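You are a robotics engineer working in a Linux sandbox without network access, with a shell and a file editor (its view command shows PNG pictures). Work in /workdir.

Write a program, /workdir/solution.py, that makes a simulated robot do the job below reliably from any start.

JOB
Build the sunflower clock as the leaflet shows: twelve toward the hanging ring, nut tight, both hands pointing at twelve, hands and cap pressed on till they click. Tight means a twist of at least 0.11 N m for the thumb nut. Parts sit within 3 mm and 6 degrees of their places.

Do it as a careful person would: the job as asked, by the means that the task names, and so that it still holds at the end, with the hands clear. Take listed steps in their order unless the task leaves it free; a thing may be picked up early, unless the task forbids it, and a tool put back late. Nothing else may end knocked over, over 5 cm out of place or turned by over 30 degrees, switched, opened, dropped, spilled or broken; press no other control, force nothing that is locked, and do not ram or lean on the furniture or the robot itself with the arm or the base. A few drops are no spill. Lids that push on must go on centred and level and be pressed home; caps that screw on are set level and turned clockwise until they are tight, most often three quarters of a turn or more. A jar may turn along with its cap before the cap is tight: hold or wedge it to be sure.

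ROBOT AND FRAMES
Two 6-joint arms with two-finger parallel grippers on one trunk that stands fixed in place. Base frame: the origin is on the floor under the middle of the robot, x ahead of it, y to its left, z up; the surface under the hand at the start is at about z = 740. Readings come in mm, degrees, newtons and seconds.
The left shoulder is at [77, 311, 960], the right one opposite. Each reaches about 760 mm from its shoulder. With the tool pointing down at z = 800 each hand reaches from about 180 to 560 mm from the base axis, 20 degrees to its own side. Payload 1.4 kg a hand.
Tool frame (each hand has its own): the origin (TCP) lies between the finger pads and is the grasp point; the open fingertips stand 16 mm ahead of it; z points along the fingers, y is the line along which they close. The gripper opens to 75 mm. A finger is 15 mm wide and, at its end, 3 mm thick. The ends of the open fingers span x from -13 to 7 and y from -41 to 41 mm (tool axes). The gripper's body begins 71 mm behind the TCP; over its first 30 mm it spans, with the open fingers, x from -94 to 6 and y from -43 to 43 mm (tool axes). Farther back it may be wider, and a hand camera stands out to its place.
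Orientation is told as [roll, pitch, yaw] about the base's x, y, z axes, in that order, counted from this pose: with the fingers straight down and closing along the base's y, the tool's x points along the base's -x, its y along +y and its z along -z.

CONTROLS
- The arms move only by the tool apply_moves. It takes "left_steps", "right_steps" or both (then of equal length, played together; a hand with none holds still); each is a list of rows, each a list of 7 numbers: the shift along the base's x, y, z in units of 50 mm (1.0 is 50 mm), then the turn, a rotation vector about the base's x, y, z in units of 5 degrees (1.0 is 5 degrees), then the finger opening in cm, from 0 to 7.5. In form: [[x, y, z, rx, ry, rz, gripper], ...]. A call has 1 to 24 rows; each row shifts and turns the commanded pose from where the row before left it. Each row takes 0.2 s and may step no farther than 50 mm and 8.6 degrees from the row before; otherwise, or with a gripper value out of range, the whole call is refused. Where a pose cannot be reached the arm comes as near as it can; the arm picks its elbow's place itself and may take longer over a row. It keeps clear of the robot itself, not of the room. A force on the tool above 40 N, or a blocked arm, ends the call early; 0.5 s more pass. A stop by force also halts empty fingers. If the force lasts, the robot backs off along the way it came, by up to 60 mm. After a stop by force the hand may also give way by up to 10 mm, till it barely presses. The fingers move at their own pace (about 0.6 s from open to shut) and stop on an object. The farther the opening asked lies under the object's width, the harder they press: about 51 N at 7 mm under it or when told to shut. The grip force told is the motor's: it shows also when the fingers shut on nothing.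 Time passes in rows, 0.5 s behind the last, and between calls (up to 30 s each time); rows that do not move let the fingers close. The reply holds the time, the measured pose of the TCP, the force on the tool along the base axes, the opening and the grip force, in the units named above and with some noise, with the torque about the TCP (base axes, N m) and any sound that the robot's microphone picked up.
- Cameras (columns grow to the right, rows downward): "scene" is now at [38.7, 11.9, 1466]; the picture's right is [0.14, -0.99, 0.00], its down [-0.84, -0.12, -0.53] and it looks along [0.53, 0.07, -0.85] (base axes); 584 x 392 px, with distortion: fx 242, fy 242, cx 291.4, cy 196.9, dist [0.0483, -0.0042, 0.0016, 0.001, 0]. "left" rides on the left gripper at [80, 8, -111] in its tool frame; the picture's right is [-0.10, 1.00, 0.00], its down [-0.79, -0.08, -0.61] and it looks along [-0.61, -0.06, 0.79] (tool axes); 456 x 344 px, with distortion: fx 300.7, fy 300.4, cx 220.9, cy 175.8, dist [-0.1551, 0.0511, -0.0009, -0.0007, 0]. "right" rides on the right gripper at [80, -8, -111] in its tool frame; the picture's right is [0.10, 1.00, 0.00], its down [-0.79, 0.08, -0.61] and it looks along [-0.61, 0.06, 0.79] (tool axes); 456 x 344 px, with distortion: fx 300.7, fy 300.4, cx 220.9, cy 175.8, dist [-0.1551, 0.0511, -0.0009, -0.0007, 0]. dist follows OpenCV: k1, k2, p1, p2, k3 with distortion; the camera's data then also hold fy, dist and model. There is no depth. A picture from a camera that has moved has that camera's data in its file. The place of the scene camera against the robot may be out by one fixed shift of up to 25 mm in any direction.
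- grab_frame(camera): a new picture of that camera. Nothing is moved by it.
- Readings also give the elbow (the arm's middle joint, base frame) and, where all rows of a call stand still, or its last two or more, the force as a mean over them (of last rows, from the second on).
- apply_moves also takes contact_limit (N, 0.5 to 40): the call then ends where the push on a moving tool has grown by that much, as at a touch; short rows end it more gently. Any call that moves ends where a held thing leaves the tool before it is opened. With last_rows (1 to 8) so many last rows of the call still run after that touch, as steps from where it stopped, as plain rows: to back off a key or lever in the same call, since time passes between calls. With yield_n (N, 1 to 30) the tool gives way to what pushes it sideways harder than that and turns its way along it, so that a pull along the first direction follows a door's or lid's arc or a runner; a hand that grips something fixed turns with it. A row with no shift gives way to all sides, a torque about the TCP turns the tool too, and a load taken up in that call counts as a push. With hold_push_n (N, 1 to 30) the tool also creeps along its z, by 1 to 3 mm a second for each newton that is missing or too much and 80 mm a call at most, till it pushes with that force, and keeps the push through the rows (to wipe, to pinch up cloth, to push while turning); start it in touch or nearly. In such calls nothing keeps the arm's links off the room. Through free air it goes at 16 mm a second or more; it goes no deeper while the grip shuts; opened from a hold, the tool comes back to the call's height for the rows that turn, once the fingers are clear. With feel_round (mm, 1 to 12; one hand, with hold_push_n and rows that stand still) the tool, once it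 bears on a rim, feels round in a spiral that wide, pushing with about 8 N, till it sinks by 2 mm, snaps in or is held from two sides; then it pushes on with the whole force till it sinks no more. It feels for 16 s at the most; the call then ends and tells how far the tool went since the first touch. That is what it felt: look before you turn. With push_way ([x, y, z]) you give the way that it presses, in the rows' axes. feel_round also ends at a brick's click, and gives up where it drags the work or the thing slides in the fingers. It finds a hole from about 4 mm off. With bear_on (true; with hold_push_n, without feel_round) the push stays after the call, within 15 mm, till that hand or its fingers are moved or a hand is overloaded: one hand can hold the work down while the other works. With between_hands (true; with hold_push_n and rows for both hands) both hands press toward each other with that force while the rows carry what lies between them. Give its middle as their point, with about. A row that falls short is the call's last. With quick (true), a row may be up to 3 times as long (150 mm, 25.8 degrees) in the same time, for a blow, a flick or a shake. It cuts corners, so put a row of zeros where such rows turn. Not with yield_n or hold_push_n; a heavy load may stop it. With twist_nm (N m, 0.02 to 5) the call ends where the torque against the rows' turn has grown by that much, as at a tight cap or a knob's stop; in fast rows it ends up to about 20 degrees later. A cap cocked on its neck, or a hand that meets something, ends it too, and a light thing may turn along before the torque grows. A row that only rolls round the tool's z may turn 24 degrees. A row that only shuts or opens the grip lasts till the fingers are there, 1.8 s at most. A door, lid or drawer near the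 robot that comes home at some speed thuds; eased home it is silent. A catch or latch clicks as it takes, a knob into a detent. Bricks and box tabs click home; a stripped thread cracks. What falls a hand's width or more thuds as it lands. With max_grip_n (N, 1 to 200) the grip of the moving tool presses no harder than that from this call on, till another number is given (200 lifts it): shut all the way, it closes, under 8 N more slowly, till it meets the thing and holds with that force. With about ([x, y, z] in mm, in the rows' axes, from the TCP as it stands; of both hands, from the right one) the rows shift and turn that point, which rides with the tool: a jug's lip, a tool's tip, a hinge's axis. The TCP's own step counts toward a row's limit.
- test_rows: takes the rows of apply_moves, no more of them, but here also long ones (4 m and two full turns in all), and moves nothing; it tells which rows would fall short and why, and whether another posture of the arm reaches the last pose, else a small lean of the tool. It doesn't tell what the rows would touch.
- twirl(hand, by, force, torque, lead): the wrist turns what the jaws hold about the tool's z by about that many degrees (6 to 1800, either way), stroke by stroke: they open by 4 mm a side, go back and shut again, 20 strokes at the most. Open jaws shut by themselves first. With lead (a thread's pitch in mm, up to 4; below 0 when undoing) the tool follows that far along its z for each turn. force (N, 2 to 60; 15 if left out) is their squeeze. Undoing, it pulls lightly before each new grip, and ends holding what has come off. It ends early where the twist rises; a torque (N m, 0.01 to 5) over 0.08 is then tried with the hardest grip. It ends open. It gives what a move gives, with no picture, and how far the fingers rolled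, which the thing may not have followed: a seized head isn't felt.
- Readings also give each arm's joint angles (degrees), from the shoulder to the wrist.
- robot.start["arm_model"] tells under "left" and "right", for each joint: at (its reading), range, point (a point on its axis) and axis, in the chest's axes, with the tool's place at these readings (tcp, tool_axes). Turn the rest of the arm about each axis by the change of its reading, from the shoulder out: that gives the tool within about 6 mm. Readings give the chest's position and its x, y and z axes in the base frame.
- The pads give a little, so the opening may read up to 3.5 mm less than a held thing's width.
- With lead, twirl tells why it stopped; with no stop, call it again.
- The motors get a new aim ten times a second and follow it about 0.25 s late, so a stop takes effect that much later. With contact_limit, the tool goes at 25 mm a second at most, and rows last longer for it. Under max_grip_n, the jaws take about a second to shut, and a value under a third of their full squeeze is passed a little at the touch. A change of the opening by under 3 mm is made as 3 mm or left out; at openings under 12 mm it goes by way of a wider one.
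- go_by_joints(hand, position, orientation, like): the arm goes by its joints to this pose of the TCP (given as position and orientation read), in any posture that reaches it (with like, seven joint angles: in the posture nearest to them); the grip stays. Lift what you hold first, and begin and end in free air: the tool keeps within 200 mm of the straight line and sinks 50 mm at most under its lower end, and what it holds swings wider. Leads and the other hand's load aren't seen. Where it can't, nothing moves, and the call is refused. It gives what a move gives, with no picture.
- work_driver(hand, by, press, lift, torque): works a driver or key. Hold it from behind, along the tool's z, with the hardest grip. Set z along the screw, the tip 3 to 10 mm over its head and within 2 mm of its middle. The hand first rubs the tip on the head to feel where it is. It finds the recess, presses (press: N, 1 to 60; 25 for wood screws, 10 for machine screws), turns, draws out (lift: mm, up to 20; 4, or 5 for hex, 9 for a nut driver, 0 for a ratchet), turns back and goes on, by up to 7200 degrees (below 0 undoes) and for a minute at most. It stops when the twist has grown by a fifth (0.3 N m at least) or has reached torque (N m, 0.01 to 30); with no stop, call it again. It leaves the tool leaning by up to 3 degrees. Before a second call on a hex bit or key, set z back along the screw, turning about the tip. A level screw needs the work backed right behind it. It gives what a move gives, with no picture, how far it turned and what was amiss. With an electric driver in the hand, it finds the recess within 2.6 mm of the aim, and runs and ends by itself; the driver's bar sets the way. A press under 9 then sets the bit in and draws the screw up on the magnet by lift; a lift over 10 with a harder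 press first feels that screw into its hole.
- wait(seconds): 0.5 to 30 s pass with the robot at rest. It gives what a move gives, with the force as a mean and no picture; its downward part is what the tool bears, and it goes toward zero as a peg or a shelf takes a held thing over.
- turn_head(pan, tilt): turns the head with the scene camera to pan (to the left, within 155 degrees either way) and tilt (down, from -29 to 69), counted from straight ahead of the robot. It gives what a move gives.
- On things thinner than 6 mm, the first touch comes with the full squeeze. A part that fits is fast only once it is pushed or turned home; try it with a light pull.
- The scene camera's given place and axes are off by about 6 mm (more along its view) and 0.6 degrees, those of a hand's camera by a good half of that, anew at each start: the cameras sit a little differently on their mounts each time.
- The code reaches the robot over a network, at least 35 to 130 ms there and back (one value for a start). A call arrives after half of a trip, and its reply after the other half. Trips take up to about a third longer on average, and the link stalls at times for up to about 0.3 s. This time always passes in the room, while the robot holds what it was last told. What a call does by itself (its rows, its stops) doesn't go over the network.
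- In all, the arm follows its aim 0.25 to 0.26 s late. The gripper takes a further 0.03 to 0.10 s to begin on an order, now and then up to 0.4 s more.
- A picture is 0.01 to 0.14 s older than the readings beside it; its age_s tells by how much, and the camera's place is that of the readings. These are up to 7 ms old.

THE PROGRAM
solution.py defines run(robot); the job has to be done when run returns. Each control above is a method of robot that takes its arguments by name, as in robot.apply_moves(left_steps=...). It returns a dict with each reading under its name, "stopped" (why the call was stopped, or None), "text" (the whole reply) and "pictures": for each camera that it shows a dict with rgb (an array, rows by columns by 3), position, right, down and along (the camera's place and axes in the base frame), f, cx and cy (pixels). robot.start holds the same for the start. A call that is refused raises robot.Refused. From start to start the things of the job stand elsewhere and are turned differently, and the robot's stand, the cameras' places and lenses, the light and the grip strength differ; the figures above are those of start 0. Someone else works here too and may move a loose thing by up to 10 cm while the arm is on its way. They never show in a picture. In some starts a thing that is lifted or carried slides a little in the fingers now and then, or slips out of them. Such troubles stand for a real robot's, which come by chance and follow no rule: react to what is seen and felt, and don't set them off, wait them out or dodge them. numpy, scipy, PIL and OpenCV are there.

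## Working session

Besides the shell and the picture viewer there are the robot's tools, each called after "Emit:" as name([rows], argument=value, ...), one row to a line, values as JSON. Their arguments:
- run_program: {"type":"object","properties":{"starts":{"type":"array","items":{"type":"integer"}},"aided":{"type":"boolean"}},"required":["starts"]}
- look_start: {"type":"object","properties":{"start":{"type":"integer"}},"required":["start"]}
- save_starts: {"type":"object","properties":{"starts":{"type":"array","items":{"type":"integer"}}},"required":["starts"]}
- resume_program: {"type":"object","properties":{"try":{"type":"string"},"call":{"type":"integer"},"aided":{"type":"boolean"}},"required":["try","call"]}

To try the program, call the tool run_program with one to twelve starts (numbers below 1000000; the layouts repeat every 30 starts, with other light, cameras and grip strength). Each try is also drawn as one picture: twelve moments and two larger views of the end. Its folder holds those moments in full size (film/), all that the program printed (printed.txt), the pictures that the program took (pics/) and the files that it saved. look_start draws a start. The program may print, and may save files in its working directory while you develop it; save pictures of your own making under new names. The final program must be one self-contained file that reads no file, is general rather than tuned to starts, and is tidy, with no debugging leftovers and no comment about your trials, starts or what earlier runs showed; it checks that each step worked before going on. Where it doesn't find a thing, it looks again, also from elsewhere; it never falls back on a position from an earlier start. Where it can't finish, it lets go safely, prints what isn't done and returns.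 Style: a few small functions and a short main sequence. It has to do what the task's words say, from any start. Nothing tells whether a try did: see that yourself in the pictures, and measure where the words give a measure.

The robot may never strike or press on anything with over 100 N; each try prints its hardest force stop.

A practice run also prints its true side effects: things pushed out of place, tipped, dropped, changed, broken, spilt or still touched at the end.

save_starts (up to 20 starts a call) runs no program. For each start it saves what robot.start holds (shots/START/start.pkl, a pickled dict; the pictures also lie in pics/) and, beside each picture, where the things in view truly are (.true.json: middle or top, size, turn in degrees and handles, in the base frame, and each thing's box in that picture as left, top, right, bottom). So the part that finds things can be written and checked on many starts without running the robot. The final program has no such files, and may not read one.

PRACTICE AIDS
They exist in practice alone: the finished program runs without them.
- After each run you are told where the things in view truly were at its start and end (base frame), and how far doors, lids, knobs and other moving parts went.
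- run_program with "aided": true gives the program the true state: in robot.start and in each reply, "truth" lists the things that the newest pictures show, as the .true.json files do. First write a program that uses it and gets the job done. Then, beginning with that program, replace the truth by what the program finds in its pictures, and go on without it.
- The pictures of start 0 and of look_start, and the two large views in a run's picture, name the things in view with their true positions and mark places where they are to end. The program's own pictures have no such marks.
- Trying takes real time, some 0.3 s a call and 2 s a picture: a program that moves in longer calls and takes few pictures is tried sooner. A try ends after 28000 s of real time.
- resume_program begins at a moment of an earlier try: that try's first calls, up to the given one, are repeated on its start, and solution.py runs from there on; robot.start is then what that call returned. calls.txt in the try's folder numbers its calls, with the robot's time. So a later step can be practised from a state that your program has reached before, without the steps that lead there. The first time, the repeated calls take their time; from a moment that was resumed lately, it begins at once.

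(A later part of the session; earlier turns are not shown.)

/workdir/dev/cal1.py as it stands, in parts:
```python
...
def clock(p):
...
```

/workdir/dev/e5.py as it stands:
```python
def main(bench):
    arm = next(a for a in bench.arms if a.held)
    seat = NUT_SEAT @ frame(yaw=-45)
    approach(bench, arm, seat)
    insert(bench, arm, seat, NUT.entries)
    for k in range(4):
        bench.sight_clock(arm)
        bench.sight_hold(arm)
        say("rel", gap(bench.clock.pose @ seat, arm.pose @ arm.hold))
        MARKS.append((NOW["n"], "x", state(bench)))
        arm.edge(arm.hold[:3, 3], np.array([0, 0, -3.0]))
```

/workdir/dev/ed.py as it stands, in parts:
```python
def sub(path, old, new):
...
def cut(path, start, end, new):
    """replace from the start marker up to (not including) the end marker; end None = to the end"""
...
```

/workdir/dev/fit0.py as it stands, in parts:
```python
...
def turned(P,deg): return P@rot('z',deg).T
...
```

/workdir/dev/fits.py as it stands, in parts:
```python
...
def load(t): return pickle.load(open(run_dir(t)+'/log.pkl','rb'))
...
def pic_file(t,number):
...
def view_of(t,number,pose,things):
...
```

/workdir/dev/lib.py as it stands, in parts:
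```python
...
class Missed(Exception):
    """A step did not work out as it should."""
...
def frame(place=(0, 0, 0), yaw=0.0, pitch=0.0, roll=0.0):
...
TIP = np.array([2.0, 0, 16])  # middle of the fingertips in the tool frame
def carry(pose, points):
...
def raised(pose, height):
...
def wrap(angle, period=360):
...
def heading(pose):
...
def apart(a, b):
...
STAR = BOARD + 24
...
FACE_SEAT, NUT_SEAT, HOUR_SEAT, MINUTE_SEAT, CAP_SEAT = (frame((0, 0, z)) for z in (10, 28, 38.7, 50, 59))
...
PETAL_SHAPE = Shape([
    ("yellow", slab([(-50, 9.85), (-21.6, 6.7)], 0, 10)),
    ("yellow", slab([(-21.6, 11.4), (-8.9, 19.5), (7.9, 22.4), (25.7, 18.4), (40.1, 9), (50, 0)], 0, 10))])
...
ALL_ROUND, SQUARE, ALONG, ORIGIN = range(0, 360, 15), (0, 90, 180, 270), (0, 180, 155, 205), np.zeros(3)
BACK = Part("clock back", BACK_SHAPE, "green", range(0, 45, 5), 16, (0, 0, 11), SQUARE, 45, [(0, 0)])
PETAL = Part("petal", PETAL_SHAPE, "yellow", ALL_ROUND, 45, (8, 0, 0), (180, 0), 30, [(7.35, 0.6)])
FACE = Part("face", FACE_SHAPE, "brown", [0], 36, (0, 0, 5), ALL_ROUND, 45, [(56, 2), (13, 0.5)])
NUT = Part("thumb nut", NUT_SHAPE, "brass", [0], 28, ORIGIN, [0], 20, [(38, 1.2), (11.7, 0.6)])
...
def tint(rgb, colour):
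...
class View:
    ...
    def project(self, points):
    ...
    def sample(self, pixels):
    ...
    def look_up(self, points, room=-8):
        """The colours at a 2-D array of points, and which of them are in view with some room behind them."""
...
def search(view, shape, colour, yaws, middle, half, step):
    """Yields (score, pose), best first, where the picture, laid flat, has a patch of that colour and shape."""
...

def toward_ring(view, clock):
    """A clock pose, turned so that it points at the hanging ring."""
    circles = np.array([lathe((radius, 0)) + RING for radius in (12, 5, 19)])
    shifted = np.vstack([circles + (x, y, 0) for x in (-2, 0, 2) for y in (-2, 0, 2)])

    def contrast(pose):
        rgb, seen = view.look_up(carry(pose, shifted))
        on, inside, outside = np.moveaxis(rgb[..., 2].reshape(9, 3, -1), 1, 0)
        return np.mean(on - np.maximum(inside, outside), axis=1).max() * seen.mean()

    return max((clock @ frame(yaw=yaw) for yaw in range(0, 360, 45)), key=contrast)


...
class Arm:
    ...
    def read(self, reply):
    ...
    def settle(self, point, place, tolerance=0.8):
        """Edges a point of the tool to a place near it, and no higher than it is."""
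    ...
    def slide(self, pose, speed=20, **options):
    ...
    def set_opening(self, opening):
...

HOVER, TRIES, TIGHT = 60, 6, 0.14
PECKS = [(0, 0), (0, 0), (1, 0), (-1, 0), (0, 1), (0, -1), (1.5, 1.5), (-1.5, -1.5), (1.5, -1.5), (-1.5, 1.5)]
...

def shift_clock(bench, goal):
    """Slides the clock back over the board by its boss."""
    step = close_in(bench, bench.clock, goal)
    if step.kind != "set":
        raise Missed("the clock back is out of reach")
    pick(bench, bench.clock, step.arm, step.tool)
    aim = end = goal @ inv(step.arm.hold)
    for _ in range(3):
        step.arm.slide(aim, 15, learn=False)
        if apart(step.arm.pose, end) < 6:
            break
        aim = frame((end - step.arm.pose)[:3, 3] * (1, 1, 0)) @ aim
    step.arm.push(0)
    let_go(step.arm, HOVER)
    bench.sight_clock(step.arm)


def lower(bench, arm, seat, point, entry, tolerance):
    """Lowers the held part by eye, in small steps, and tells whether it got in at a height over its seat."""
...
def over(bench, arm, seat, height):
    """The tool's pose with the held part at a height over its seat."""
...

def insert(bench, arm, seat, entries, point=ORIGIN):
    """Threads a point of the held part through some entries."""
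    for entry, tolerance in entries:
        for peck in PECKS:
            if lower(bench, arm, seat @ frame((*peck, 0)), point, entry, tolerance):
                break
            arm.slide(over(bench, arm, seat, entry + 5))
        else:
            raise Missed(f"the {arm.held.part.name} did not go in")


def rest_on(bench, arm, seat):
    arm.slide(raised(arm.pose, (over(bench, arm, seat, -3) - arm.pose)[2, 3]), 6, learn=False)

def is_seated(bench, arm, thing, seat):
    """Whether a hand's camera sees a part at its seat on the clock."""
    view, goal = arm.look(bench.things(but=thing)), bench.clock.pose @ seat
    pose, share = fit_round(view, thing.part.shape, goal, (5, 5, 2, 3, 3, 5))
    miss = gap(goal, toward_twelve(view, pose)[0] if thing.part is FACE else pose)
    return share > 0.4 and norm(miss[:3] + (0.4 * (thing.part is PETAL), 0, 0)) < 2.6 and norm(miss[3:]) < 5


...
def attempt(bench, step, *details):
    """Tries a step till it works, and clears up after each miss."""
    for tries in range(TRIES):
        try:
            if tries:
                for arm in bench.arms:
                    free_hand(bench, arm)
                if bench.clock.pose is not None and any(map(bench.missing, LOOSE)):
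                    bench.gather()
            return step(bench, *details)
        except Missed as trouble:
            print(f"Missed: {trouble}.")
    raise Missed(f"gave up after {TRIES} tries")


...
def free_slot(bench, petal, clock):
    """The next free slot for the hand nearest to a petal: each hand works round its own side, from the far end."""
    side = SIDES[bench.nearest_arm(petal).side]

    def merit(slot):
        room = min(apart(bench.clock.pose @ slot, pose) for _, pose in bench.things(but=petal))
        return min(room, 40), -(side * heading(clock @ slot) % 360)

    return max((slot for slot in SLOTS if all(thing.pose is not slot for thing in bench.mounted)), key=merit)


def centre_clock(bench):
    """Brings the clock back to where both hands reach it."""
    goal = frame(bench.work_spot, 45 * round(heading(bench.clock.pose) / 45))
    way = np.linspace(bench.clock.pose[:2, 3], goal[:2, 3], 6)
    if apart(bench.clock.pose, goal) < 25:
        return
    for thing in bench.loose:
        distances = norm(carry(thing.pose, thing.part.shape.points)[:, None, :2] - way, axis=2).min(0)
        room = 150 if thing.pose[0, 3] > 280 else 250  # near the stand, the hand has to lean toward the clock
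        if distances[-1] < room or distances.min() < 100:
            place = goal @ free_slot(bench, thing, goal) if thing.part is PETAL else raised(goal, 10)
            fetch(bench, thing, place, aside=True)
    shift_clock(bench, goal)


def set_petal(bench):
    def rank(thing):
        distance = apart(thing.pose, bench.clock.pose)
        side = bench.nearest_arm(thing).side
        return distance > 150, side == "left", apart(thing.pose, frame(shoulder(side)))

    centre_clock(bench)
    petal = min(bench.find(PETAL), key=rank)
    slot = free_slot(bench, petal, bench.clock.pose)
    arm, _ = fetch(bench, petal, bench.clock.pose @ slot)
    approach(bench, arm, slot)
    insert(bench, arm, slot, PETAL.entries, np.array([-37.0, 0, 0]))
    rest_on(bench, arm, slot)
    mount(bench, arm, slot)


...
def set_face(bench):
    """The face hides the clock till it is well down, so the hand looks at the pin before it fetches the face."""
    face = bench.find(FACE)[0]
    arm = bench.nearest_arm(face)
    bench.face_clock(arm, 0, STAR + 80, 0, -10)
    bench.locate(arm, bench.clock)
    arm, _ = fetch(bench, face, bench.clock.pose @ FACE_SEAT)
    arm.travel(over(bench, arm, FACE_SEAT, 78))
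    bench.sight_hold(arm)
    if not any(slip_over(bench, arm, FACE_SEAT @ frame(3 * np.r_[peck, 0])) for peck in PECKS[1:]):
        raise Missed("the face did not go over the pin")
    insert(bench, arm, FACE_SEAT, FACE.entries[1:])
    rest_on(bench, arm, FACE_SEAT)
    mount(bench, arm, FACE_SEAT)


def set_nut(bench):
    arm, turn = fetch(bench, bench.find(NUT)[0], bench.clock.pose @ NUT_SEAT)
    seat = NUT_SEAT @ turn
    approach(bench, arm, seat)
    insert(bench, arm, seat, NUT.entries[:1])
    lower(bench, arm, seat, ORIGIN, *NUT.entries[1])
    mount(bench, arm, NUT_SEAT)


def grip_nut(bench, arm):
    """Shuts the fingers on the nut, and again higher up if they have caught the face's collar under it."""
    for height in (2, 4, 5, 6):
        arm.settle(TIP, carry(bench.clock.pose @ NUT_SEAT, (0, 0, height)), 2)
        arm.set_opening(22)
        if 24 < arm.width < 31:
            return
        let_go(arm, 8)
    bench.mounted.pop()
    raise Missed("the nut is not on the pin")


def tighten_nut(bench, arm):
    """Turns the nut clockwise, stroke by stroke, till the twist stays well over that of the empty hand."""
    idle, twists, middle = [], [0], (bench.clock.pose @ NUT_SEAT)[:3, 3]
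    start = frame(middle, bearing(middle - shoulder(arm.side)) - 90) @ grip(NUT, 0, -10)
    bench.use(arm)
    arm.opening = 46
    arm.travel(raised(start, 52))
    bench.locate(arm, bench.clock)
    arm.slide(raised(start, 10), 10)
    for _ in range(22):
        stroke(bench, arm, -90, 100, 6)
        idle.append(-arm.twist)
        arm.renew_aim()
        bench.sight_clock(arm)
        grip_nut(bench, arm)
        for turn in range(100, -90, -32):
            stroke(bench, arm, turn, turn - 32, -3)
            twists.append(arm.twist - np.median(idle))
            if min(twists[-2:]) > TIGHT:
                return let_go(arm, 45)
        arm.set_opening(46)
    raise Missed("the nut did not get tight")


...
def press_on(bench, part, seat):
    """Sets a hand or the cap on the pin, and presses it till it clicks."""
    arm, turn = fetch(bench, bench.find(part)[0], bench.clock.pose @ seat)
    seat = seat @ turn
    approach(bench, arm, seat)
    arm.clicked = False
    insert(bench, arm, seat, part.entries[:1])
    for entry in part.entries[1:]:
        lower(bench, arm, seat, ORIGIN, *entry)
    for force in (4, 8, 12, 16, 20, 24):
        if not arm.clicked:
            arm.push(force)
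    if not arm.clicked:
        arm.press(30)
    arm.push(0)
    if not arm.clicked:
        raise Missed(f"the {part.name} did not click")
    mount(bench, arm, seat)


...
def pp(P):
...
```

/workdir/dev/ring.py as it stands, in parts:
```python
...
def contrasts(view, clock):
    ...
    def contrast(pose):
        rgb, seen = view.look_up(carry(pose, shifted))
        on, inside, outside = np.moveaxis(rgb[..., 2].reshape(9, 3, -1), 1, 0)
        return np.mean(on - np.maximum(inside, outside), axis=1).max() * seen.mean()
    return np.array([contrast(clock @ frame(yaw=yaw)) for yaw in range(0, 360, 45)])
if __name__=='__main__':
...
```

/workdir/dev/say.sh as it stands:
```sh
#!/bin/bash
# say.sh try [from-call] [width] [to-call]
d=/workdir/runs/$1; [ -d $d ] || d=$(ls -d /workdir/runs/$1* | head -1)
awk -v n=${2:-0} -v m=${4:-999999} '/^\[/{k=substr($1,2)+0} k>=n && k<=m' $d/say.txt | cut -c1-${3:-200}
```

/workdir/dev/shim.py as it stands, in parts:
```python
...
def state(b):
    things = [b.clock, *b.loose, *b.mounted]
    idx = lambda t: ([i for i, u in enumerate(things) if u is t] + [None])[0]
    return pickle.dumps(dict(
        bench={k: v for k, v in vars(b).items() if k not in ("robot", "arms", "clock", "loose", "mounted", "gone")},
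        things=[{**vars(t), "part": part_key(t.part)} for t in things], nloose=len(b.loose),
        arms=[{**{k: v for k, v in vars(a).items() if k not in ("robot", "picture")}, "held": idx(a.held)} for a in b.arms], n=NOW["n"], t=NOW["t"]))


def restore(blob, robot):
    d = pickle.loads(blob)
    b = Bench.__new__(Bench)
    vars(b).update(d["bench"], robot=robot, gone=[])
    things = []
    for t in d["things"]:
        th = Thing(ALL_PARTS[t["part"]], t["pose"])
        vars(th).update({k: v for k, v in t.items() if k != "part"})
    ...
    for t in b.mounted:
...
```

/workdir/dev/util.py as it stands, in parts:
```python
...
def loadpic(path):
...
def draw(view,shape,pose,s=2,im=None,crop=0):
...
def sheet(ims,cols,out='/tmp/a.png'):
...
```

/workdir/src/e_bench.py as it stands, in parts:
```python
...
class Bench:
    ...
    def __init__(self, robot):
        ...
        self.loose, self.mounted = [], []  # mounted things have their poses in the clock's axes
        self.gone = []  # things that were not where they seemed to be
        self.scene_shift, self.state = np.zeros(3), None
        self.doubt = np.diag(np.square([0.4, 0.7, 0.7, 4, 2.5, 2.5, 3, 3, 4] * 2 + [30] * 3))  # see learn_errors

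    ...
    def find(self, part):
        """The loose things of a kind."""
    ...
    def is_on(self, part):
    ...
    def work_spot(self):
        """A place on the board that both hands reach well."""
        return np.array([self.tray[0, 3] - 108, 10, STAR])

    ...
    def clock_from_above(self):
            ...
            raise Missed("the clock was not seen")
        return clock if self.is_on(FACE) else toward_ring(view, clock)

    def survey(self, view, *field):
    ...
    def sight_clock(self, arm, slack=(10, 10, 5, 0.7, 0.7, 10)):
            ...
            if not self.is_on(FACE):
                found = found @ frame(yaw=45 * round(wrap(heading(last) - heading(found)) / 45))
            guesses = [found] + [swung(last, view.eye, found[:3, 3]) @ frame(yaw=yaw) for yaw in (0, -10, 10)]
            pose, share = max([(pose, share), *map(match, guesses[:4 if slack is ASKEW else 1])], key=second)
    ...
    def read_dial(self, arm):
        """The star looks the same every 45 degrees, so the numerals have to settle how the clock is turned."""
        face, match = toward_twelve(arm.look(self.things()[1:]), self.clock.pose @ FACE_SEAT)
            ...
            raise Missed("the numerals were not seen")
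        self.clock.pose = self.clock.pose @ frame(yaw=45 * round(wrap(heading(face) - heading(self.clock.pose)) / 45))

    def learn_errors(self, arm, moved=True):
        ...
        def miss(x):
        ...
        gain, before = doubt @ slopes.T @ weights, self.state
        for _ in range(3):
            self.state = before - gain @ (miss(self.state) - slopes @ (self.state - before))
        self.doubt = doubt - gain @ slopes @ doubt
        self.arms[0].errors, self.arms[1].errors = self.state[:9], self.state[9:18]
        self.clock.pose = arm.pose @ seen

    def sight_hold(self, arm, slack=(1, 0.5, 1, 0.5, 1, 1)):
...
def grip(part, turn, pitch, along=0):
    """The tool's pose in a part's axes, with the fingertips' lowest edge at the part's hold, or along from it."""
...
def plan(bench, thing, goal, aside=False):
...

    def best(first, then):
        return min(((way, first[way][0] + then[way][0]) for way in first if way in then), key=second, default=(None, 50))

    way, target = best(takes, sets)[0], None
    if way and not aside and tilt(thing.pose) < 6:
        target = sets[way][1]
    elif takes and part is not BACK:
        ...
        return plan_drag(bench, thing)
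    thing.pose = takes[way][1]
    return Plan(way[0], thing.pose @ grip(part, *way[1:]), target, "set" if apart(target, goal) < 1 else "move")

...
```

```bash
cd /workdir/dev && ./say.sh 038_start74 112 230 156 | cut -c1-210; ./say.sh 038_start62 512 200 535 | grep -v errors; cat slid3.py | head -40
```

```text
[112 171s]   picked at [ 0.4 -0.3 13.3] w 15.8 F [-3.8 -0.4  2.5]
[116 181s]    push 0 False z 2.92 lag [-0.3  0.1  0.  -0.  -0.4  0.1] F [ 0.3  0.8 -0.3]
[119 184s]   clock [453.9  20.7 775.6   2.4] d [-0.1 -0.1 -0.3 -2.5  2.  -0.3] tilt 0.34 share 0.96 true [465.0, 23.0, 794.0] -87.0 tilt 0
[119 184s] fetch  petal[ 308.  -164.3  737.5  -60.4] [533.7  -8.5 776.1 -20.1]
[122 190s]   located petal[ 308.2 -168.9  743.   -61.1] tilt 0.49 true [308.0, -166.0, 745.0] -61.0 tilt 0
[122 190s]   -> set L tool[ 309.7 -171.7  760.1  -61.1] lean 24 to[533.7  -8.5 776.1 -20.1]
[122 190s] lift  petal[ 308.2 -168.9  743.   -61.1] L [ 309.7 -171.7  760.1  118.9]
[124 192s]   sight petal[ 309.  -168.9  743.9  -61. ] 0.97
[125 193s]      edge [ -1.57   2.08 -16.75] 0.0 z -22.29 sh 0.97 lag [-0.   1.3  0.2 -1.3 -0.5 -0.7] F [-2.6  3.4  1.9]
[126 194s]      edge [ 0.48 -0.94  0.  ] 0.0 z -21.96 sh 0.97 lag [-0.   1.2 -0.  -0.9 -0.5 -0.6] F [0.  1.4 2.2]
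[127 196s]      edge [-1.02  1.41  0.  ] 0.0 z -21.96 sh 0.97 lag [-0.   1.2 -0.   0.8 -0.5 -0.6] F [-1.6  2.8  1.2]
[128 196s]      edge [-0.99  1.42  0.  ] 0.0 z -22.38 sh 0.97 lag [ 0.   1.2 -0.   0.9 -0.6 -0.6] F [-1.2  3.4  2.2]
[129 198s]      edge [ 0  0 -5] 0.0 z -25.98 sh 0.97 lag [-0.1  1.4  0.  -1.4 -0.4 -0.4] F [-2.6  4.5  1.6]
[130 199s]      edge [ 0  0 -5] 0.0 z -27.28 sh 0.97 lag [-0.1  1.9  0.  -1.8 -0.4 -0.4] F [-3.7  6.8  4.4]
[131 200s]      edge [ 0  0 -5] 0.0 z -27.48 sh 0.97 lag [-0.   2.5 -0.  -2.3 -0.3 -0.3] F [-3.2  5.   5.4]
[132 201s]   picked at [10.9 -0.2  1.6] w 43.7 F [-2.5  5.8  5.1]
[133 201s]   hold [11.  -0.1 13.2] d [ 1.5 -0.3  0.5  0.2  0.4 -0.5] share 0.87 at [ 309.8 -169.8  743.8  -61.5] tilt 0.27 true [308.0, -169.0, 745.0] -61.0 tilt 0
[134 203s] approach  L [ 78.5 -32.5   0.  -22.5]
[137 208s]   hold [10.7 -0.1 13.7] d [ 0.5 -0.  -0.4 -0.  -0.1 -0. ] share 0.99 at [537.7  -3.8 804.  -19.5] tilt 1.64 true [536.0, -2.0, 808.0] -19.0 tilt 2
[137 208s]   clock [453.6  21.8 774.3   2.3] d [-0.2  1.2 -1.3 -0.2  0.5 -0.1] tilt 0.5 share 0.92 true [465.0, 23.0, 794.0] -87.0 tilt 0
[137 208s]   errors [ 0.2 -0.1  0.3  0.2 -0.4  1.9  1.4  0.2 -0.3] clock [454.   21.9 773.8   2.2] tilt 0.37
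[137 208s]   located clock back[454.   21.9 773.8   2.2] tilt 0.37 true [465.0, 23.0, 794.0] -87.0 tilt 0
[138 210s] insert  L [ 78.5 -32.5   0.  -22.5] ((7.35 0.60)) [-37.   0.   0.]
[140 211s]      edge [ 0.37 -3.47 -6.06] -0.0 z 9.01 sh 0.91 lag [ 0.   1.4  0.2 -1.6 -0.9  0.7] F [-4.2  3.1  2.7]
[142 212s]      edge [ 2.57 -3.14  0.  ] 0.0 z 9.09 sh 0.9 lag [-0.   1.4  0.  -1.4 -0.6  0.7] F [-5.   3.8  1.1]
[144 213s]      edge [-0.14  1.34  0.  ] 0.0 z 9.21 sh 0.87 lag [-0.   1.4  0.2  0.5  0.5  0.5] F [-3.6  3.1  1. ]
[146 215s]      edge [-0.02  1.64  0.  ] 0.0 z 6.05 sh 0.89 lag [-0.   1.   0.2  0.5  0.6  0.6] F [-9.4  6.9  0.7]
[148 216s]      edge [ 1.26 -0.15  0.  ] 0.0 z 6.54 sh 0.85 lag [-0.   1.1 -0.  -0.7  0.6  0.6] F [-0.4  0.   1.9]
[150 217s]      edge [-0.73  0.69  0.  ] 0.0 z 6.34 sh 0.81 lag [0.1 1.1 0.1 0.5 0.4 0.5] F [-4.6  2.5  0.3]
[151 217s]   lower -> True
[152 219s] mount  L [ 78.5 -32.5   0.  -22.5]
[155 222s]   clock [455.7  21.8 775.7   2.5] d [ 1.3 -0.3  1.5 -0.2 -0.4 -0.1] tilt 0.19 share 0.97 true [465.0, 23.0, 794.0] -87.0 tilt 0
[155 222s]   seated False petal [ 3.9  0.2 -0.1  0.3 -0.1  0.1] share 0.98 TRUE [3. 0. 0.] yaw -0 tilt 0
[155 222s]   MISSED in mount the petal does not sit right
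[155 222s] free_hand  L
[512 661s]   located face[ 689.9 -209.   746.   -85.2] tilt 0.34 true [689.0, -211.0, 758.0] -176.0 tilt 0
[512 661s]   -> set R tool[ 681.  -209.7  767.2    4.9] lean 40 to[444.6   8.9 782.9   1.4]
[512 661s] lift  face[ 689.9 -209.   746.   -85.2] R [ 681.  -209.7  767.2 -175.1]
[514 664s]   sight face[ 689.7 -207.5  746.4  -84.7] 0.97
[514 664s]   MISSED in pick the fingers did not get down beside the face
[514 664s] free_hand  L
[516 666s] free_hand  R
[518 669s] set_face 
[521 674s]   clock [444.8   8.8 773.9   1.5] d [ 0.2 -0.1  1.   0.3  0.   0.1] tilt 0.32 share 0.87 true [457.0, 10.0, 794.0] -88.0 tilt 0
[521 674s]   located clock back[444.9   8.5 773.7   1.5] tilt 0.22 true [457.0, 10.0, 794.0] -88.0 tilt 0
[521 674s] fetch  face[ 689.7 -207.5  746.4  -84.7] [444.9   8.5 783.7   1.5]
[524 678s]   located face[ 689.8 -210.   745.7  -85.4] tilt 0.26 true [689.0, -211.0, 758.0] -176.0 tilt 0
[524 678s]   -> set R tool[ 681.  -210.6  767.     4.7] lean 40 to[444.9   8.5 783.7   1.5]
[524 678s] lift  face[ 689.8 -210.   745.7  -85.4] R [ 681.  -210.6  767.  -175.3]
[526 681s]   sight face[ 690.1 -211.7  746.1  -85.8] 0.96
[527 683s]      edge [  0.11  -1.89 -16.94] 0.0 z -16.72 sh 0.96 lag [-0.   1.6  0.  -1.2 -0.7 -0.7] F [-2.4 -0.7  1.1]
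[528 684s]      edge [ 2.3  -0.78  0.  ] 0.0 z -14.49 sh 0.96 lag [-0.1  1.6 -0.1 -0.7 -0.5 -0.7] F [ 1.4 -0.2  2. ]
[529 685s]      edge [-1.5  -1.09  0.  ] 0.0 z -14.92 sh 0.96 lag [-0.1  1.6 -0.1  1.1 -0.5 -0.7] F [ 2.7 -0.2  1.8]
[530 686s]      edge [-0.99 -0.82  0.  ] 0.0 z -17.41 sh 0.96 lag [ 0.   1.6 -0.5  1.4 -0.7 -0.5] F [4.3 0.7 2.2]
[531 686s]      edge [ 1.1  -0.63  0.  ] 0.0 z -17.41 sh 0.96 lag [-0.   1.6 -0.1 -0.6 -0.4 -0.5] F [-0.5  0.1  2.2]
[532 687s]      edge [ 0  0 -5] 0.0 z -17.57 sh 0.96 lag [ 0.1  2.2 -0.7  0.2 -0.4 -0.5] F [2.4 1.4 3. ]
[533 688s]      edge [ 0  0 -5] 0.0 z -17.85 sh 0.96 lag [ 0.   2.5  0.1 -0.9 -0.4 -0.5] F [-5.1 -0.4  3.1]
[534 690s]   picked at [1.6 6.7 9. ] w 34.6 F [-0.8  0.   4.8]
[535 690s]   hold [12.8  0.4 18. ] d [ 1.2  0.  -1.  -0.1  0.  -0.1] share 0.84 at [ 690.  -212.8  745.7  -85.9] tilt 0.29 true [689.0, -213.0, 758.0] -176.0 tilt 0
"""petal radii (truth) at the step marks from the face on"""
import pickle,numpy as np,sys,glob,math,re
np.set_printoptions(precision=1,suppress=True,linewidth=200)
def radii(r):
    c=[t for t in r.get('truth',[]) if t['name']=='clock back']
    if not c: return None
    c=c[0]
    o=np.array(c['centre'][:2])-12*np.array([math.cos(math.radians(c['yaw']+90)),math.sin(math.radians(c['yaw']+90))])
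    ps=[np.array(t['centre'][:2])-o for t in r['truth'] if t['name']=='wooden petal' and t['centre'][2]>775]
    out=np.full(8,np.nan)
    for p in ps:
        k=int(((math.degrees(math.atan2(p[1],p[0]))-c['yaw']-90)%360)//45)
        if np.linalg.norm(p)<100: out[k]=np.linalg.norm(p)-85
    return out,c['yaw'],o
for pat in sys.argv[1:]:
  for d in sorted(glob.glob(f'../runs/{pat}*')):
    try: D=pickle.load(open(d+'/log.pkl','rb'))
    except Exception: continue
    pics=[(n,radii(r)) for n,name,kw,r,a in D['log'] if name=='grab_frame' and radii(r)]
    for m in D['marks']:
        if m[1] in('set_face','tighten_nut','end'):
            p=[x for x in pics if x[0]<=m[0] and np.isfinite(x[1][0]).sum()>=6]
            if p: print(d[8:],m[1].ljust(11),p[-1][0],p[-1][1][0],p[-1][1][1],p[-1][1][2])
```

```bash
cd /workdir/dev && cat > /tmp/q.py <<'E'
import sys;sys.path.insert(0,'/workdir/dev')
from fits import *
ims=[]
for t,n in (('038_start79',432),('038_start89',355),('038_start74',608)):
    L=load(t);F=[f for f in L['fits'] if f['n']==n]
    v=view_of(t,*F[0]['views'][0]);f=max(F,key=lambda f:f['share'])
    print([(pp(f['pose']).round().tolist(),round(f['share'],2)) for f in F])
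    print([ (x['centre'],x['yaw']) for l in L['log'] if l[0]==n for x in l[3]['truth'] if 'petal' in x['name']])
    im=draw(v,PETAL_SHAPE,f['pose'],1.2)[::-1,::-1].copy();ims.append(im)
sheet(ims,3)
E
python3 /tmp/q.py
```

```text
[([741.0, 411.0, 744.0, -41.0], 0.17), ([749.0, 407.0, 740.0, 147.0], 0.03), ([744.0, 307.0, 741.0, 67.0], 0.12), ([753.0, 317.0, 743.0, -116.0], 0.18), ([782.0, 444.0, 739.0, 23.0], 0.19), ([793.0, 445.0, 740.0, -141.0], 0.12), ([674.0, 377.0, 749.0, -77.0], 0.0), ([677.0, 367.0, 749.0, 103.0], 0.0), ([674.0, 377.0, 749.0, -77.0], 0.0), ([677.0, 367.0, 749.0, 103.0], 0.0)]
[([471.0, 91.0, 778.0], 70.0), ([519.0, 46.0, 778.0], 25.0), ([405.0, 87.0, 778.0], 115.0), ([713.0, 451.0, 754.0], -57.0), ([521.0, -18.0, 778.0], -20.0), ([477.0, -66.0, 778.0], -65.0), ([361.0, 40.0, 778.0], 160.0), ([364.0, -25.0, 778.0], -155.0)]
[([482.0, 520.0, 743.0, 123.0], 0.16), ([481.0, 527.0, 745.0, -48.0], 0.08), ([600.0, 553.0, 739.0, 8.0], 0.13), ([603.0, 555.0, 737.0, 167.0], 0.15), ([521.0, 546.0, 744.0, 13.0], 0.12), ([535.0, 551.0, 743.0, -157.0], 0.07), ([515.0, 492.0, 751.0, -71.0], 0.12), ([513.0, 485.0, 748.0, 102.0], 0.01), ([515.0, 492.0, 752.0, -69.0], 0.11), ([517.0, 483.0, 751.0, 94.0], 0.09)]
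[([528.0, 46.0, 778.0], 25.0), ([371.0, 39.0, 778.0], 160.0), ([374.0, -26.0, 778.0], -155.0), ([660.0, 329.0, 754.0], 90.0), ([416.0, 87.0, 778.0], 114.0), ([481.0, 89.0, 778.0], 69.0), ([498.0, 479.0, 754.0], -77.0), ([728.0, 498.0, 753.0], 158.0)]
[([749.0, 498.0, 737.0, 162.0], 0.19), ([745.0, 501.0, 741.0, -32.0], 0.14), ([733.0, 330.0, 749.0, -53.0], 0.08), ([738.0, 318.0, 755.0, 117.0], 0.29), ([782.0, 540.0, 738.0, 46.0], 0.65), ([794.0, 544.0, 740.0, -136.0], 0.06), ([666.0, 447.0, 749.0, 142.0], 0.0), ([658.0, 453.0, 749.0, -38.0], 0.0), ([666.0, 447.0, 749.0, 142.0], 0.0), ([658.0, 453.0, 749.0, -38.0], 0.0)]
[([482.0, 102.0, 778.0], 70.0), ([531.0, 59.0, 778.0], 26.0), ([416.0, 101.0, 778.0], 115.0), ([375.0, -15.0, 778.0], -155.0), ([489.0, -53.0, 778.0], -65.0), ([531.0, -5.0, 778.0], -19.0), ([373.0, 52.0, 778.0], 160.0), ([704.0, 530.0, 754.0], 144.0)]
```

View /tmp/a.png

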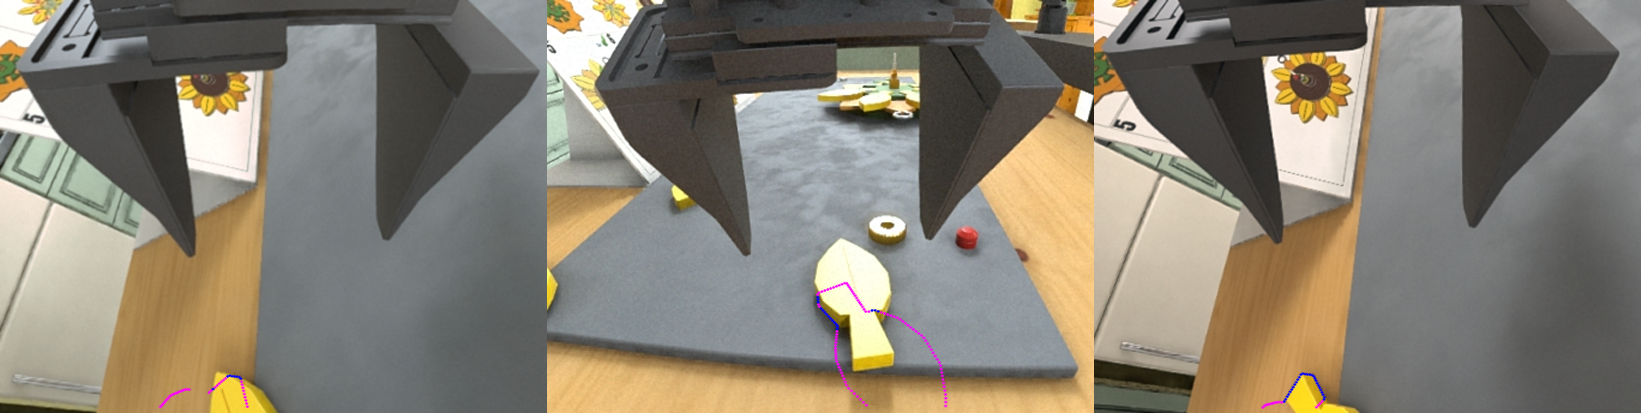

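```bash
cd /workdir/dev && cat > /tmp/q.py <<'E'
import sys;sys.path.insert(0,'/workdir/dev')
from fits import *
t,n='038_start89',355
L=load(t);F=[f for f in L['fits'] if f['n']==n]
v=view_of(t,*F[0]['views'][0]);mid=F[6]['guess'][:3,3];print(mid,v.eye)
x, y = np.meshgrid(*(np.arange(-130, 130, 1.5) for _ in range(2)))
points = np.stack([x, y, 0 * x], -1) + mid
rgb,seen=v.look_up(points,15)
own=tint(rgb,'yellow')*seen
th=cv2.morphologyEx(np.float32(own),cv2.MORPH_TOPHAT,np.ones((35,35)))
g=lambda a: np.uint8(np.dstack([a]*3)*255)
sheet([cv2.resize(i,None,fx=2,fy=2) for i in (np.uint8(rgb[...,::-1]*255),g(seen*1.),g(own),g(th))],4)
for s,p in itertools.islice(search(v,PETAL_SHAPE,'yellow',PETAL.yaws,mid,(130,130),1.5),5): print(round(s,2),pp(p))
print(cv2.cvtColor(v.sample(v.project(np.array([[[498,470,759.],[498,500,759.],[480,560,740.]]]))),cv2.COLOR_RGB2HSV).round(2).tolist())
E
python3 /tmp/q.py
```

```text
[510.1 494.7 749. ] [488.9 640.9 902.6]
0.16 [488.1 522.2 749.  120. ]
0.1 [591.6 553.7 749.    0. ]
0.07 [521.1 549.2 749.   15. ]
0.05 [518.1 460.7 749.  -75. ]
0.04 [ 467.1  480.2  749.  -150. ]
[[[56.04999923706055, 0.10999999940395355, 1.0], [60.130001068115234, 0.14000000059604645, 1.0], [36.47999954223633, 0.5099999904632568, 0.75]]]
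```

View /tmp/a.png

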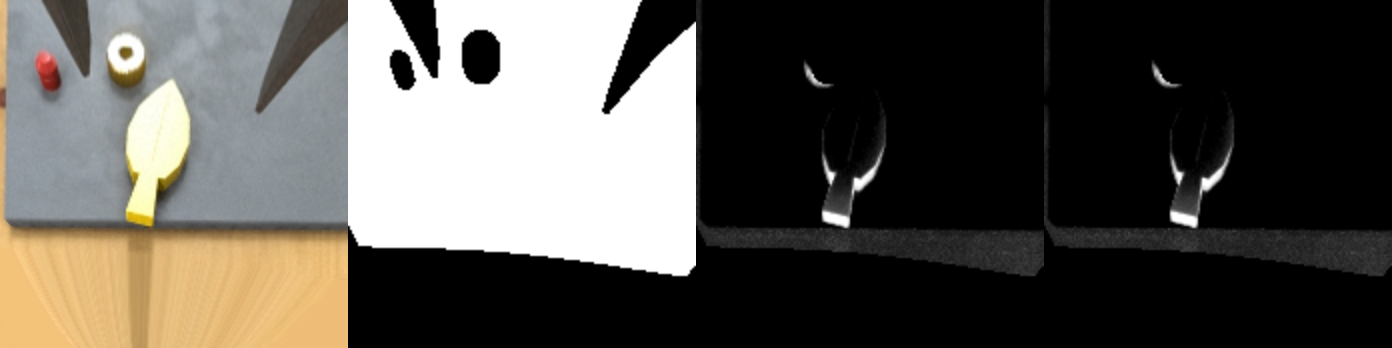

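```bash
cd /workdir/dev && cat > glare.py <<'E'
"""share of glare on the tops of parts in the hand pictures of some runs"""
import sys
from fits import *
rows={}
for t in sys.argv[1:]:
    L=load(t);seen=set()
    for f in L['fits']:
        if f['shape'] not in('PETAL_SHAPE','NUT_SHAPE','CAP_SHAPE','HOUR_SHAPE','MINUTE_SHAPE','FACE_SHAPE','BACK_SHAPE') or (f['n'],f['shape']) in seen: continue
        F=[g for g in L['fits'] if g['n']==f['n'] and g['shape']==f['shape']]
        seen.add((f['n'],f['shape'])); f=max(F,key=lambda g:g['share'])
        rows.setdefault(f['shape'],[]).append((round(f['share'],2),t[-2:],f['n']))
for k,r in rows.items():
    r.sort(); print(k,len(r),np.percentile([x[0] for x in r],(1,5,25,50)).round(2).tolist(),r[:9])
E
python3 glare.py $(ls ../runs | grep "^038"); python3 - <<'E'
import sys;sys.path.insert(0,'/workdir/dev')
from fits import *
t,n='038_start89',355
L=load(t);F=[f for f in L['fits'] if f['n']==n]
v=view_of(t,*F[0]['views'][0]);p=loadpic(pic_file(t,n))
for x,y in v.project(np.array([[498,450,759.],[490,470,759.],[505,470,759.],[498,500,759.],[490,520,759.]])).astype(int): print(p['rgb'][y,x],(v.rgb[y,x]*255).round())
E
```

```text
BACK_SHAPE 1051 [0.7, 0.74, 0.83, 0.9] [(0.66, '83', 593), (0.67, '62', 308), (0.68, '83', 633), (0.68, '89', 246), (0.68, '89', 248), (0.69, '62', 310), (0.69, '62', 322), (0.69, '62', 504), (0.69, '83', 625)]
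FACE_SHAPE 353 [0.85, 0.89, 0.93, 0.96] [(0.74, '62', 540), (0.84, '62', 535), (0.85, '62', 981), (0.85, '79', 574), (0.85, '79', 576), (0.86, '62', 596), (0.86, '79', 594), (0.86, '79', 596), (0.86, '79', 600)]
PETAL_SHAPE 1246 [0.74, 0.83, 0.92, 0.97] [(0.16, '89', 355), (0.17, '89', 365), (0.19, '79', 432), (0.55, '79', 198), (0.57, '64', 90), (0.65, '74', 608), (0.65, '89', 273), (0.66, '89', 258), (0.66, '89', 374)]
HOUR_SHAPE 38 [0.82, 0.84, 0.91, 0.92] [(0.81, '74', 1006), (0.84, '62', 821), (0.84, '83', 1170), (0.86, '74', 38), (0.86, '74', 1012), (0.89, '74', 986), (0.89, '79', 814), (0.89, '79', 818), (0.9, '62', 825)]
MINUTE_SHAPE 38 [0.57, 0.67, 0.76, 0.88] [(0.57, '74', 1090), (0.58, '74', 1066), (0.69, '79', 37), (0.71, '61', 39), (0.74, '74', 1056), (0.75, '64', 35), (0.75, '79', 861), (0.75, '79', 865), (0.75, '83', 1080)]
CAP_SHAPE 32 [0.86, 0.88, 0.94, 0.97] [(0.86, '62', 950), (0.86, '79', 902), (0.89, '62', 946), (0.89, '74', 1140), (0.9, '62', 981), (0.91, '79', 898), (0.92, '61', 39), (0.94, '64', 35), (0.94, '74', 1127)]
NUT_SHAPE 36 [0.36, 0.38, 0.75, 0.84] [(0.36, '74', 953), (0.36, '83', 935), (0.39, '62', 786), (0.62, '74', 971), (0.68, '62', 592), (0.69, '83', 954), (0.73, '74', 753), (0.73, '79', 37), (0.74, '83', 39)]
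[253 252 236] [253. 252. 240.]
[255 255 236] [255. 255. 240.]
[254 255 225] [254. 255. 230.]
[252 252 209] [251. 252. 214.]
[251 253 190] [250. 253. 194.]
```

```bash
cd /workdir/dev && python3 - <<'E'
from ed import *
sub('e','return np.array([self.tray[0, 3] - 108, 10, STAR])','return np.array([self.tray[0, 3] - 113, 45, STAR])')
sub('e','"""A place on the board that both hands reach well."""','"""A place on the board where both hands reach the pin, and the left one the farthest slots."""')
sub('e','''        self.gone = []  # things that were not where they seemed to be
''','''        self.gone = []  # things that were not where they seemed to be
        self.way, self.failed_ways = None, []  # the last way of gripping that was planned, and those that went wrong
''')
sub('e','''        return clock if self.is_on(FACE) else toward_ring(view, clock)
''','''        return toward_ring(view, clock if self.clock.pose is None else turned_like(clock, self.clock.pose))
''')
sub('e','''                found = found @ frame(yaw=45 * round(wrap(heading(last) - heading(found)) / 45))
''','''                found = turned_like(found, last)
''')
sub('e','''        self.clock.pose = self.clock.pose @ frame(yaw=45 * round(wrap(heading(face) - heading(self.clock.pose)) / 45))
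''','''        self.clock.pose = turned_like(self.clock.pose, face)
''')
sub('e','''        """The star looks the same every 45 degrees, so the numerals have to settle how the clock is turned."""''','''        """Tells by the numerals how the clock is turned."""''')
sub('c','''def toward_ring(view, clock):
    """A clock pose, turned so that it points at the hanging ring."""
''','''def turned_like(clock, other):
    """The star looks the same every 45 degrees: of those poses, the one that points most like another."""
    return clock @ frame(yaw=45 * round(wrap(heading(other) - heading(clock)) / 45))


def toward_ring(view, clock):
    """A clock pose, turned so that it points at the hanging ring if that stands out."""
''')
sub('c','''        return np.mean(on - np.maximum(inside, outside), axis=1).max() * seen.mean()
''','''        return max(np.mean(on - np.maximum(inside, outside), axis=1).max() * seen.mean(), 0.03)
''')
sub('e','''    def best(first, then):
        return min(((way, first[way][0] + then[way][0]) for way in first if way in then), key=second, default=(None, 50))
''','''    def best(first, then):
        costs = [(way, first[way][0] + then[way][0] + bench.failed_ways.count(way)) for way in first if way in then]
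        return min(costs, key=second, default=(None, 50))

    if not sets and not aside:
        raise Missed(f"the place for the {part.name} is out of reach")''')
sub('e','''    thing.pose = takes[way][1]
''','''    thing.pose, bench.way = takes[way][1], way
''')
sub('b','"green", range(0, 45, 5), 16, (0, 0, 11)','"green", range(0, 45, 5), 21, (0, 0, 11)')
sub('b','30, [(7.35, 0.6)])','30, [(7.35, 0.6), (2.5, 0.6)])')
sub('f','HOVER, TRIES, TIGHT = 60, 6, 0.14','HOVER, TRIES, TIGHT = 60, 8, 0.14')
cut('f','def insert(','def is_seated','''def insert(bench, arm, seat, entries, point=ORIGIN):
    """Threads a point of the held part through the first entry, pecking round if need be, and leads it on down."""
    for peck in PECKS:
        if lower(bench, arm, seat @ frame((*peck, 0)), point, *entries[0]):
            for entry in entries[1:]:
                lower(bench, arm, seat, point, *entry)
            return
        arm.slide(over(bench, arm, seat, entries[0][0] + 5))
    raise Missed(f"the {arm.held.part.name} did not go in")


''')
sub('f','''    return share > 0.4 and norm(miss[:3] + (0.4 * (thing.part is PETAL), 0, 0)) < 2.6 and norm(miss[3:]) < 5
''','''    least = 0.2 if thing.part is NUT else 0.4  # brass may glare
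    return share > least and norm(miss[:3] + (0.4 * (thing.part is PETAL), 0, 0)) < 2.6 and norm(miss[3:]) < 5
''')
sub('f','''    """Tries a step till it works, and clears up after each miss."""
''','''    """Tries a step till it works; after each miss it clears up, and prefers another grip."""
    bench.failed_ways = []
''')
sub('f','''            print(f"Missed: {trouble}.")
''','''            print(f"Missed: {trouble}.")
            bench.failed_ways.append(bench.way)
''')
sub('f','''    """The next free slot for the hand nearest to a petal: each hand works round its own side, from the far end."""''','''    """The next free slot for the hand nearest to a petal: each hand works round its own side toward the robot."""''')
sub('f','-(side * heading(clock @ slot) % 360)','-(side * (heading(clock @ slot) + 45) % 360)')
sub('f','''    if apart(bench.clock.pose, goal) < 25:
        return
''','''    if apart(bench.clock.pose, goal) < 18:
        return
''')
sub('f','''    shift_clock(bench, goal)


def set_petal''','''    for _ in range(3):
        if apart(bench.clock.pose, goal) > 10:
            shift_clock(bench, goal)


def set_petal''')
sub('f','''    insert(bench, arm, slot, PETAL.entries, np.array([-37.0, 0, 0]))
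    rest_on(bench, arm, slot)
''','''    insert(bench, arm, slot, PETAL.entries, np.array([-37.0, 0, 0]))
''')
sub('f','''    face = bench.find(FACE)[0]
''','''    bench.clock.pose = bench.clock_from_above()
    face = bench.find(FACE)[0]
''')
sub('f','''    rest_on(bench, arm, FACE_SEAT)
''','''    arm.slide(raised(arm.pose, (over(bench, arm, FACE_SEAT, -3) - arm.pose)[2, 3]), 6, learn=False)
''')
sub('f','''    insert(bench, arm, seat, NUT.entries[:1])
    lower(bench, arm, seat, ORIGIN, *NUT.entries[1])
''','''    insert(bench, arm, seat, NUT.entries)
''')
sub('f','''    insert(bench, arm, seat, part.entries[:1])
    for entry in part.entries[1:]:
        lower(bench, arm, seat, ORIGIN, *entry)
''','''    insert(bench, arm, seat, part.entries)
''')
cut('f','def grip_nut','def tighten_nut','''def grip_nut(bench, arm):
    """Shuts the fingers on the nut, with their tips clear of the face's collar under it."""
    seat = bench.clock.pose @ NUT_SEAT
    for _ in range(6):
        arm.settle(TIP, carry(seat, (0, 0, 2.5)), 2)
        if carry(inv(seat) @ arm.pose, TIP)[2] > 1:
            arm.set_opening(22)
            if 24 < arm.width < 31:
                return
            arm.set_opening(46)
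        arm.slide(raised(arm.pose, 6))
    bench.mounted.pop()
    raise Missed("the nut is not on the pin")


''')
sub('f','if min(twists[-2:]) > TIGHT:','if min(twists[-2:]) > TIGHT or twists[-1] > 2 * TIGHT:')
s=open('shim.py').read()
s=s.replace('"loose", "mounted", "gone")','"loose", "mounted", "gone", "way", "failed_ways")').replace('robot=robot, gone=[])','robot=robot, gone=[], way=None, failed_ways=[])')
open('shim.py','w').write(s)
E
python3 build.py lib; sed -n '/^def plan(/,/^def shove/p' ../src/e_bench.py; time python3 mock.py 2>&1 | cut -c1-230
```

```text
def plan(bench, thing, goal, aside=False):
    """How to take a thing to its goal, or else to a place from which it can be taken there."""
    part, relief = thing.part, bench.relief(but=thing)
    ways = list(itertools.product(bench.arms, part.turns, PITCHES if part.upright else (-34, -22, 45)))
    takes = holds(relief, part, alike(part, thing.pose), ways)
    if part is PETAL and not takes:
        takes = holds(relief, part, [thing.pose], [(*way, along) for way in ways for along in (12, -18, -46)])
    if part.upright:
        ways = [way for way in ways if abs(way[2]) < part.lean]
        sets = holds(relief, part, alike(part, goal), ways, part.entries[0][0] + 5)
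    else:
        place = spare_places(bench, relief, thing)[0] + (0, 0, 8)
        sets = holds(relief, part, [frame(place, yaw, -75) @ frame((0, 0, -7)) for yaw in ALL_ROUND], ways)

    def best(first, then):
        costs = [(way, first[way][0] + then[way][0] + bench.failed_ways.count(way)) for way in first if way in then]
        return min(costs, key=second, default=(None, 50))

    if not sets and not aside:
        raise Missed(f"the place for the {part.name} is out of reach")
    way, target = best(takes, sets)[0], None
    if way and not aside and tilt(thing.pose) < 6:
        target = sets[way][1]
    elif takes and part is not BACK:
        least = np.inf
        for rank, place in enumerate(spare_places(bench, relief, thing)):
            for yaw in range(0, 360, 30) if len(part.turns) > 1 else [0]:
                there = holds(relief, part, alike(part, frame(place, yaw)), {**takes, **sets})
                (one, cost), more = best(takes, there), best(there, sets)[1]
                if one and cost + more + rank / 8 < least:
                    way, target, least = one, there[one][1], cost + more + rank / 8
            if least < 3 + rank:
                break
    if target is None:
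        return plan_drag(bench, thing)
    thing.pose, bench.way = takes[way][1], way
    return Plan(way[0], thing.pose @ grip(part, *way[1:]), target, "set" if apart(target, goal) < 1 else "move")


def shove(shape, tips, way):
0 3 *r10|clo l16|r10>292o|r10 r10>248i|l16 l16>338o|l11 l10>23o|l10>68o|D l10 l10>112i|D l10>158i|l40 l10>202i|fac r24|thu l10|hou r16|min r16|cap l10 0
1 4 *l16|*r10|clo l24|l24>292o|r10>248i|l16 l24>338o|l16>23o|D l10>68o|D l10>112i|D l10>158i|l33 l10>202i|fac r33|thu l10|hou r16|min r16|cap l10 0
2 3 *r10|clo l16|r10>292o|r20 r10>246i|l17 l24>336o|l16>22o|l40 l10>66o|D l10 l10>112i|D l10>156i|D l24 l10>202i|fac r40|thu l10|hou r16|min r16|cap l10 -1
3 3 *r28|*r10|clo l24|r10>292o|r10>248i|l24>338o|l10 l16>23o|l10>68o|D l10 l10>112i|D l10 l10>158i|l40 l10>202i|fac r40|thu l10|hou r16|min r16|cap l10 0
4 5 *l37|*r17|*r10|clo l24|r10>292i|r10>248i|l24>338o|l10 l16>23o|D l10>68o|l33 l10>112i|D l10>158i|D l24 l10>202i|fac r33 l10|thu l10|hou r16|cap l10 0
5 4 *r10|*r10|clo l24|r10>292i|l3>248i|l24>338o|l16>23o|D l10>68o|l21 l10>112i|D l10>158i|D l33 l10>202i|fac r33|thu l10|hou r16|cap l10 0
6 3 *cap l10|clo l33|r16 r10>292o|r10>248i|l14 l24>338o|l10 l16>23o|D l10>68o|l16>112i|D l10>158i|l40 l10>202i|fac r33|thu l10|hou r16|min r16|cap l10 0
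7 4 *r17|*r10|clo l24|r10>292i|r10>248i|l15 l24>338o|l8 l16>23o|l10>68i|D l10 l10>112i|D l10>158i|D l33 l10>202i|fac r33|thu l10|hou r16|min r16|cap l10 0
8 2 *r10|clo l24|r10>292i|l3>248i|l10 l24>338o|l16>23o|D l10>68o|l24>112i|l40 l10>158i|l40 l10>202i|fac r33|thu l10|hou r16|cap l10 0
9 4 *r12|*r10|clo l24|r10>292i|r10>248i|l24>338o|l16>23o|D l10>68o|D l16 l10>112i|D l10>158i|D l3>202i|fac r33|thu l10|hou r16|min r16|cap l10 0
10 4 clo l24|r17 r10>292o|r12 r10>248i|l11 l24>338o|l12 l16>23o|D l10>68o|l28 l10>112i|D l10>158i|D l10>202o|fac r33|thu l10|hou r16|min r16|cap l10 0
11 3 *l10|clo l24|r10>292i|r10>248i|l24>338o|l16 l16>23o|l16>68i|D l10>112i|D l10 l10>158i|D l10>202i|fac r33|thu l10|hou r16|min r16|cap l10 0
12 4 *l3|clo l24|r10>292i|r10>248i|l24>338o|l16>23o|D l10>68o|l33 l10>112i|l40 l10>158i|D l40 l10>202i|fac r33|thu l10|hou r16|cap l10 0
13 3 *r10|clo l24|r10 r10>292i|r10>248i|l17 l24>338o|l16>23o|D l10>68o|l24>112i|D l10>158i|l33 l10>202i|fac r40|thu l10|hou r16|min r16|cap l10 0
14 2 *r11|*r10|clo l10|r10>292i|r10>248i|l24>338o|l16>23o|l3>68i|D l10>112i|l40 l10>158i|D l40 l10>202i|fac r33|thu l16|hou r16|min r16|cap l10 0
15 5 *r15|clo l24|r10>292o|r10>248i|l10 l24>338o|l16>23o|l10>68i|D l10 l10>112i|D l10>158i|D l16 l10>202i|fac r24 l10|thu l10|hou r16|min r16|cap l10 0
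16 4 *l28|clo l33|r9 r10>292i|r22 r10>248i|l16 l24>338o|l16>23o|D l10>68o|l16>112i|D l10 l10>158i|D l24 l10>202i|fac r24|thu l10|hou r16|cap l10 0
17 5 *r10|*r10|clo l24|r10>292o|r10>248i|l10 l24>338o|l10 l16>23o|D l10>68o|l24 l10>112i|D l10>158i|D l16>202i|fac r33 l10|thu l10|hou r16|cap l37 l10 0
18 4 *l17|*r10|clo l16|r10>292o|r10>248i|l8 l24>338o|l16>23o|D l10>68o|l28 l10>112i|D l10>158i|D D l10>202o|fac r33|thu l10|hou r16|cap l10 0
19 3 clo l24|r13 r10>292o|r10>246i|l10 l24>336o|l10 l16>22o|l3 l10>66o|D l16 l10>112i|D l10 l10>156i|D l33 l10>202i|fac r24|thu l10|hou r16|cap l10 -1
20 4 *l10|*r10|clo l24|r10>292o|r10 r10>248i|l16 l24>338o|l16>23o|D l10>68o|D l10>112i|D l16>158i|D l33 l10>202i|fac r33|thu l10|hou r16|min r16|cap l10 0
21 4 *r17|clo l24|r10>292i|r10 r10>248i|l3 l24>338o|l10 l16>23o|D l10>68o|l24 l10>112i|D l10>158i|D l24>202i|fac r40|thu l10|hou r16|min r16|cap l10 0
22 1 *r9|clo l16|r20 r10>290o|r10>246i|l24>336o|l18 l10>21o|l10>66i|l10>110i|l40 l10>156i|D l24 l10>200i|fac r24|thu l10|hou r16|cap l10 -2
23 4 *r10|*r10|clo l16|r10>294o|r10>248i|l24>338o|l16>24o|D l10>68o|D l10>114i|l33 l10>159i|D l24>204i|fac r40|thu l10|hou r10 r16|min r10 r16|cap l10 -89
24 3 *r8|clo l24|r10>292o|r10>248i|l10 l24>338o|l16>23o|D l10>68o|D l10>112i|l33 l10>158i|l40 l10>202i|fac r33|thu l10|hou r16|cap l10 0
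25 3 *l16|*r18|clo l24|l24>292o|r10>248i|r10>202i|l24>338o|D l16>23o|l16>68i|D l24 l10>112i|D l24 l10>158i|fac r33|thu l10|hou r16|cap l10 0
26 2 *r11|*r10|clo l16|r10>292i|r10>246i|l24>336o|l10>22o|l10>66o|l16 l10>112i|D l10>156i|D l16>202i|fac r24|thu l10|hou r16|cap l10 -1
27 4 clo l24|r10>292o|r10>248i|l24>338o|l16>23o|D l10>68o|D l10>112i|D l10>158i|D l24 l10>202i|fac r33|thu l10|hou r16|cap l10 0
28 4 *D l10|*r10|clo l16|r10>292i|r10>246i|l16>336o|l10>22o|l10>66o|l3>112i|D l10>156i|D l10>202i|fac r24|thu l10|hou r16|min r16|cap l10 -1
29 3 *l10|*r10|clo l16|r10>294i|r10>248i|l28 l24>338o|l16>24o|l10>69o|D l10>114i|D l10>158i|D D l10>204i|fac r33|thu l10|hou r16|min r16|cap l10 91
real	1m46.372s
user	1m45.965s
sys	0m0.340s
```

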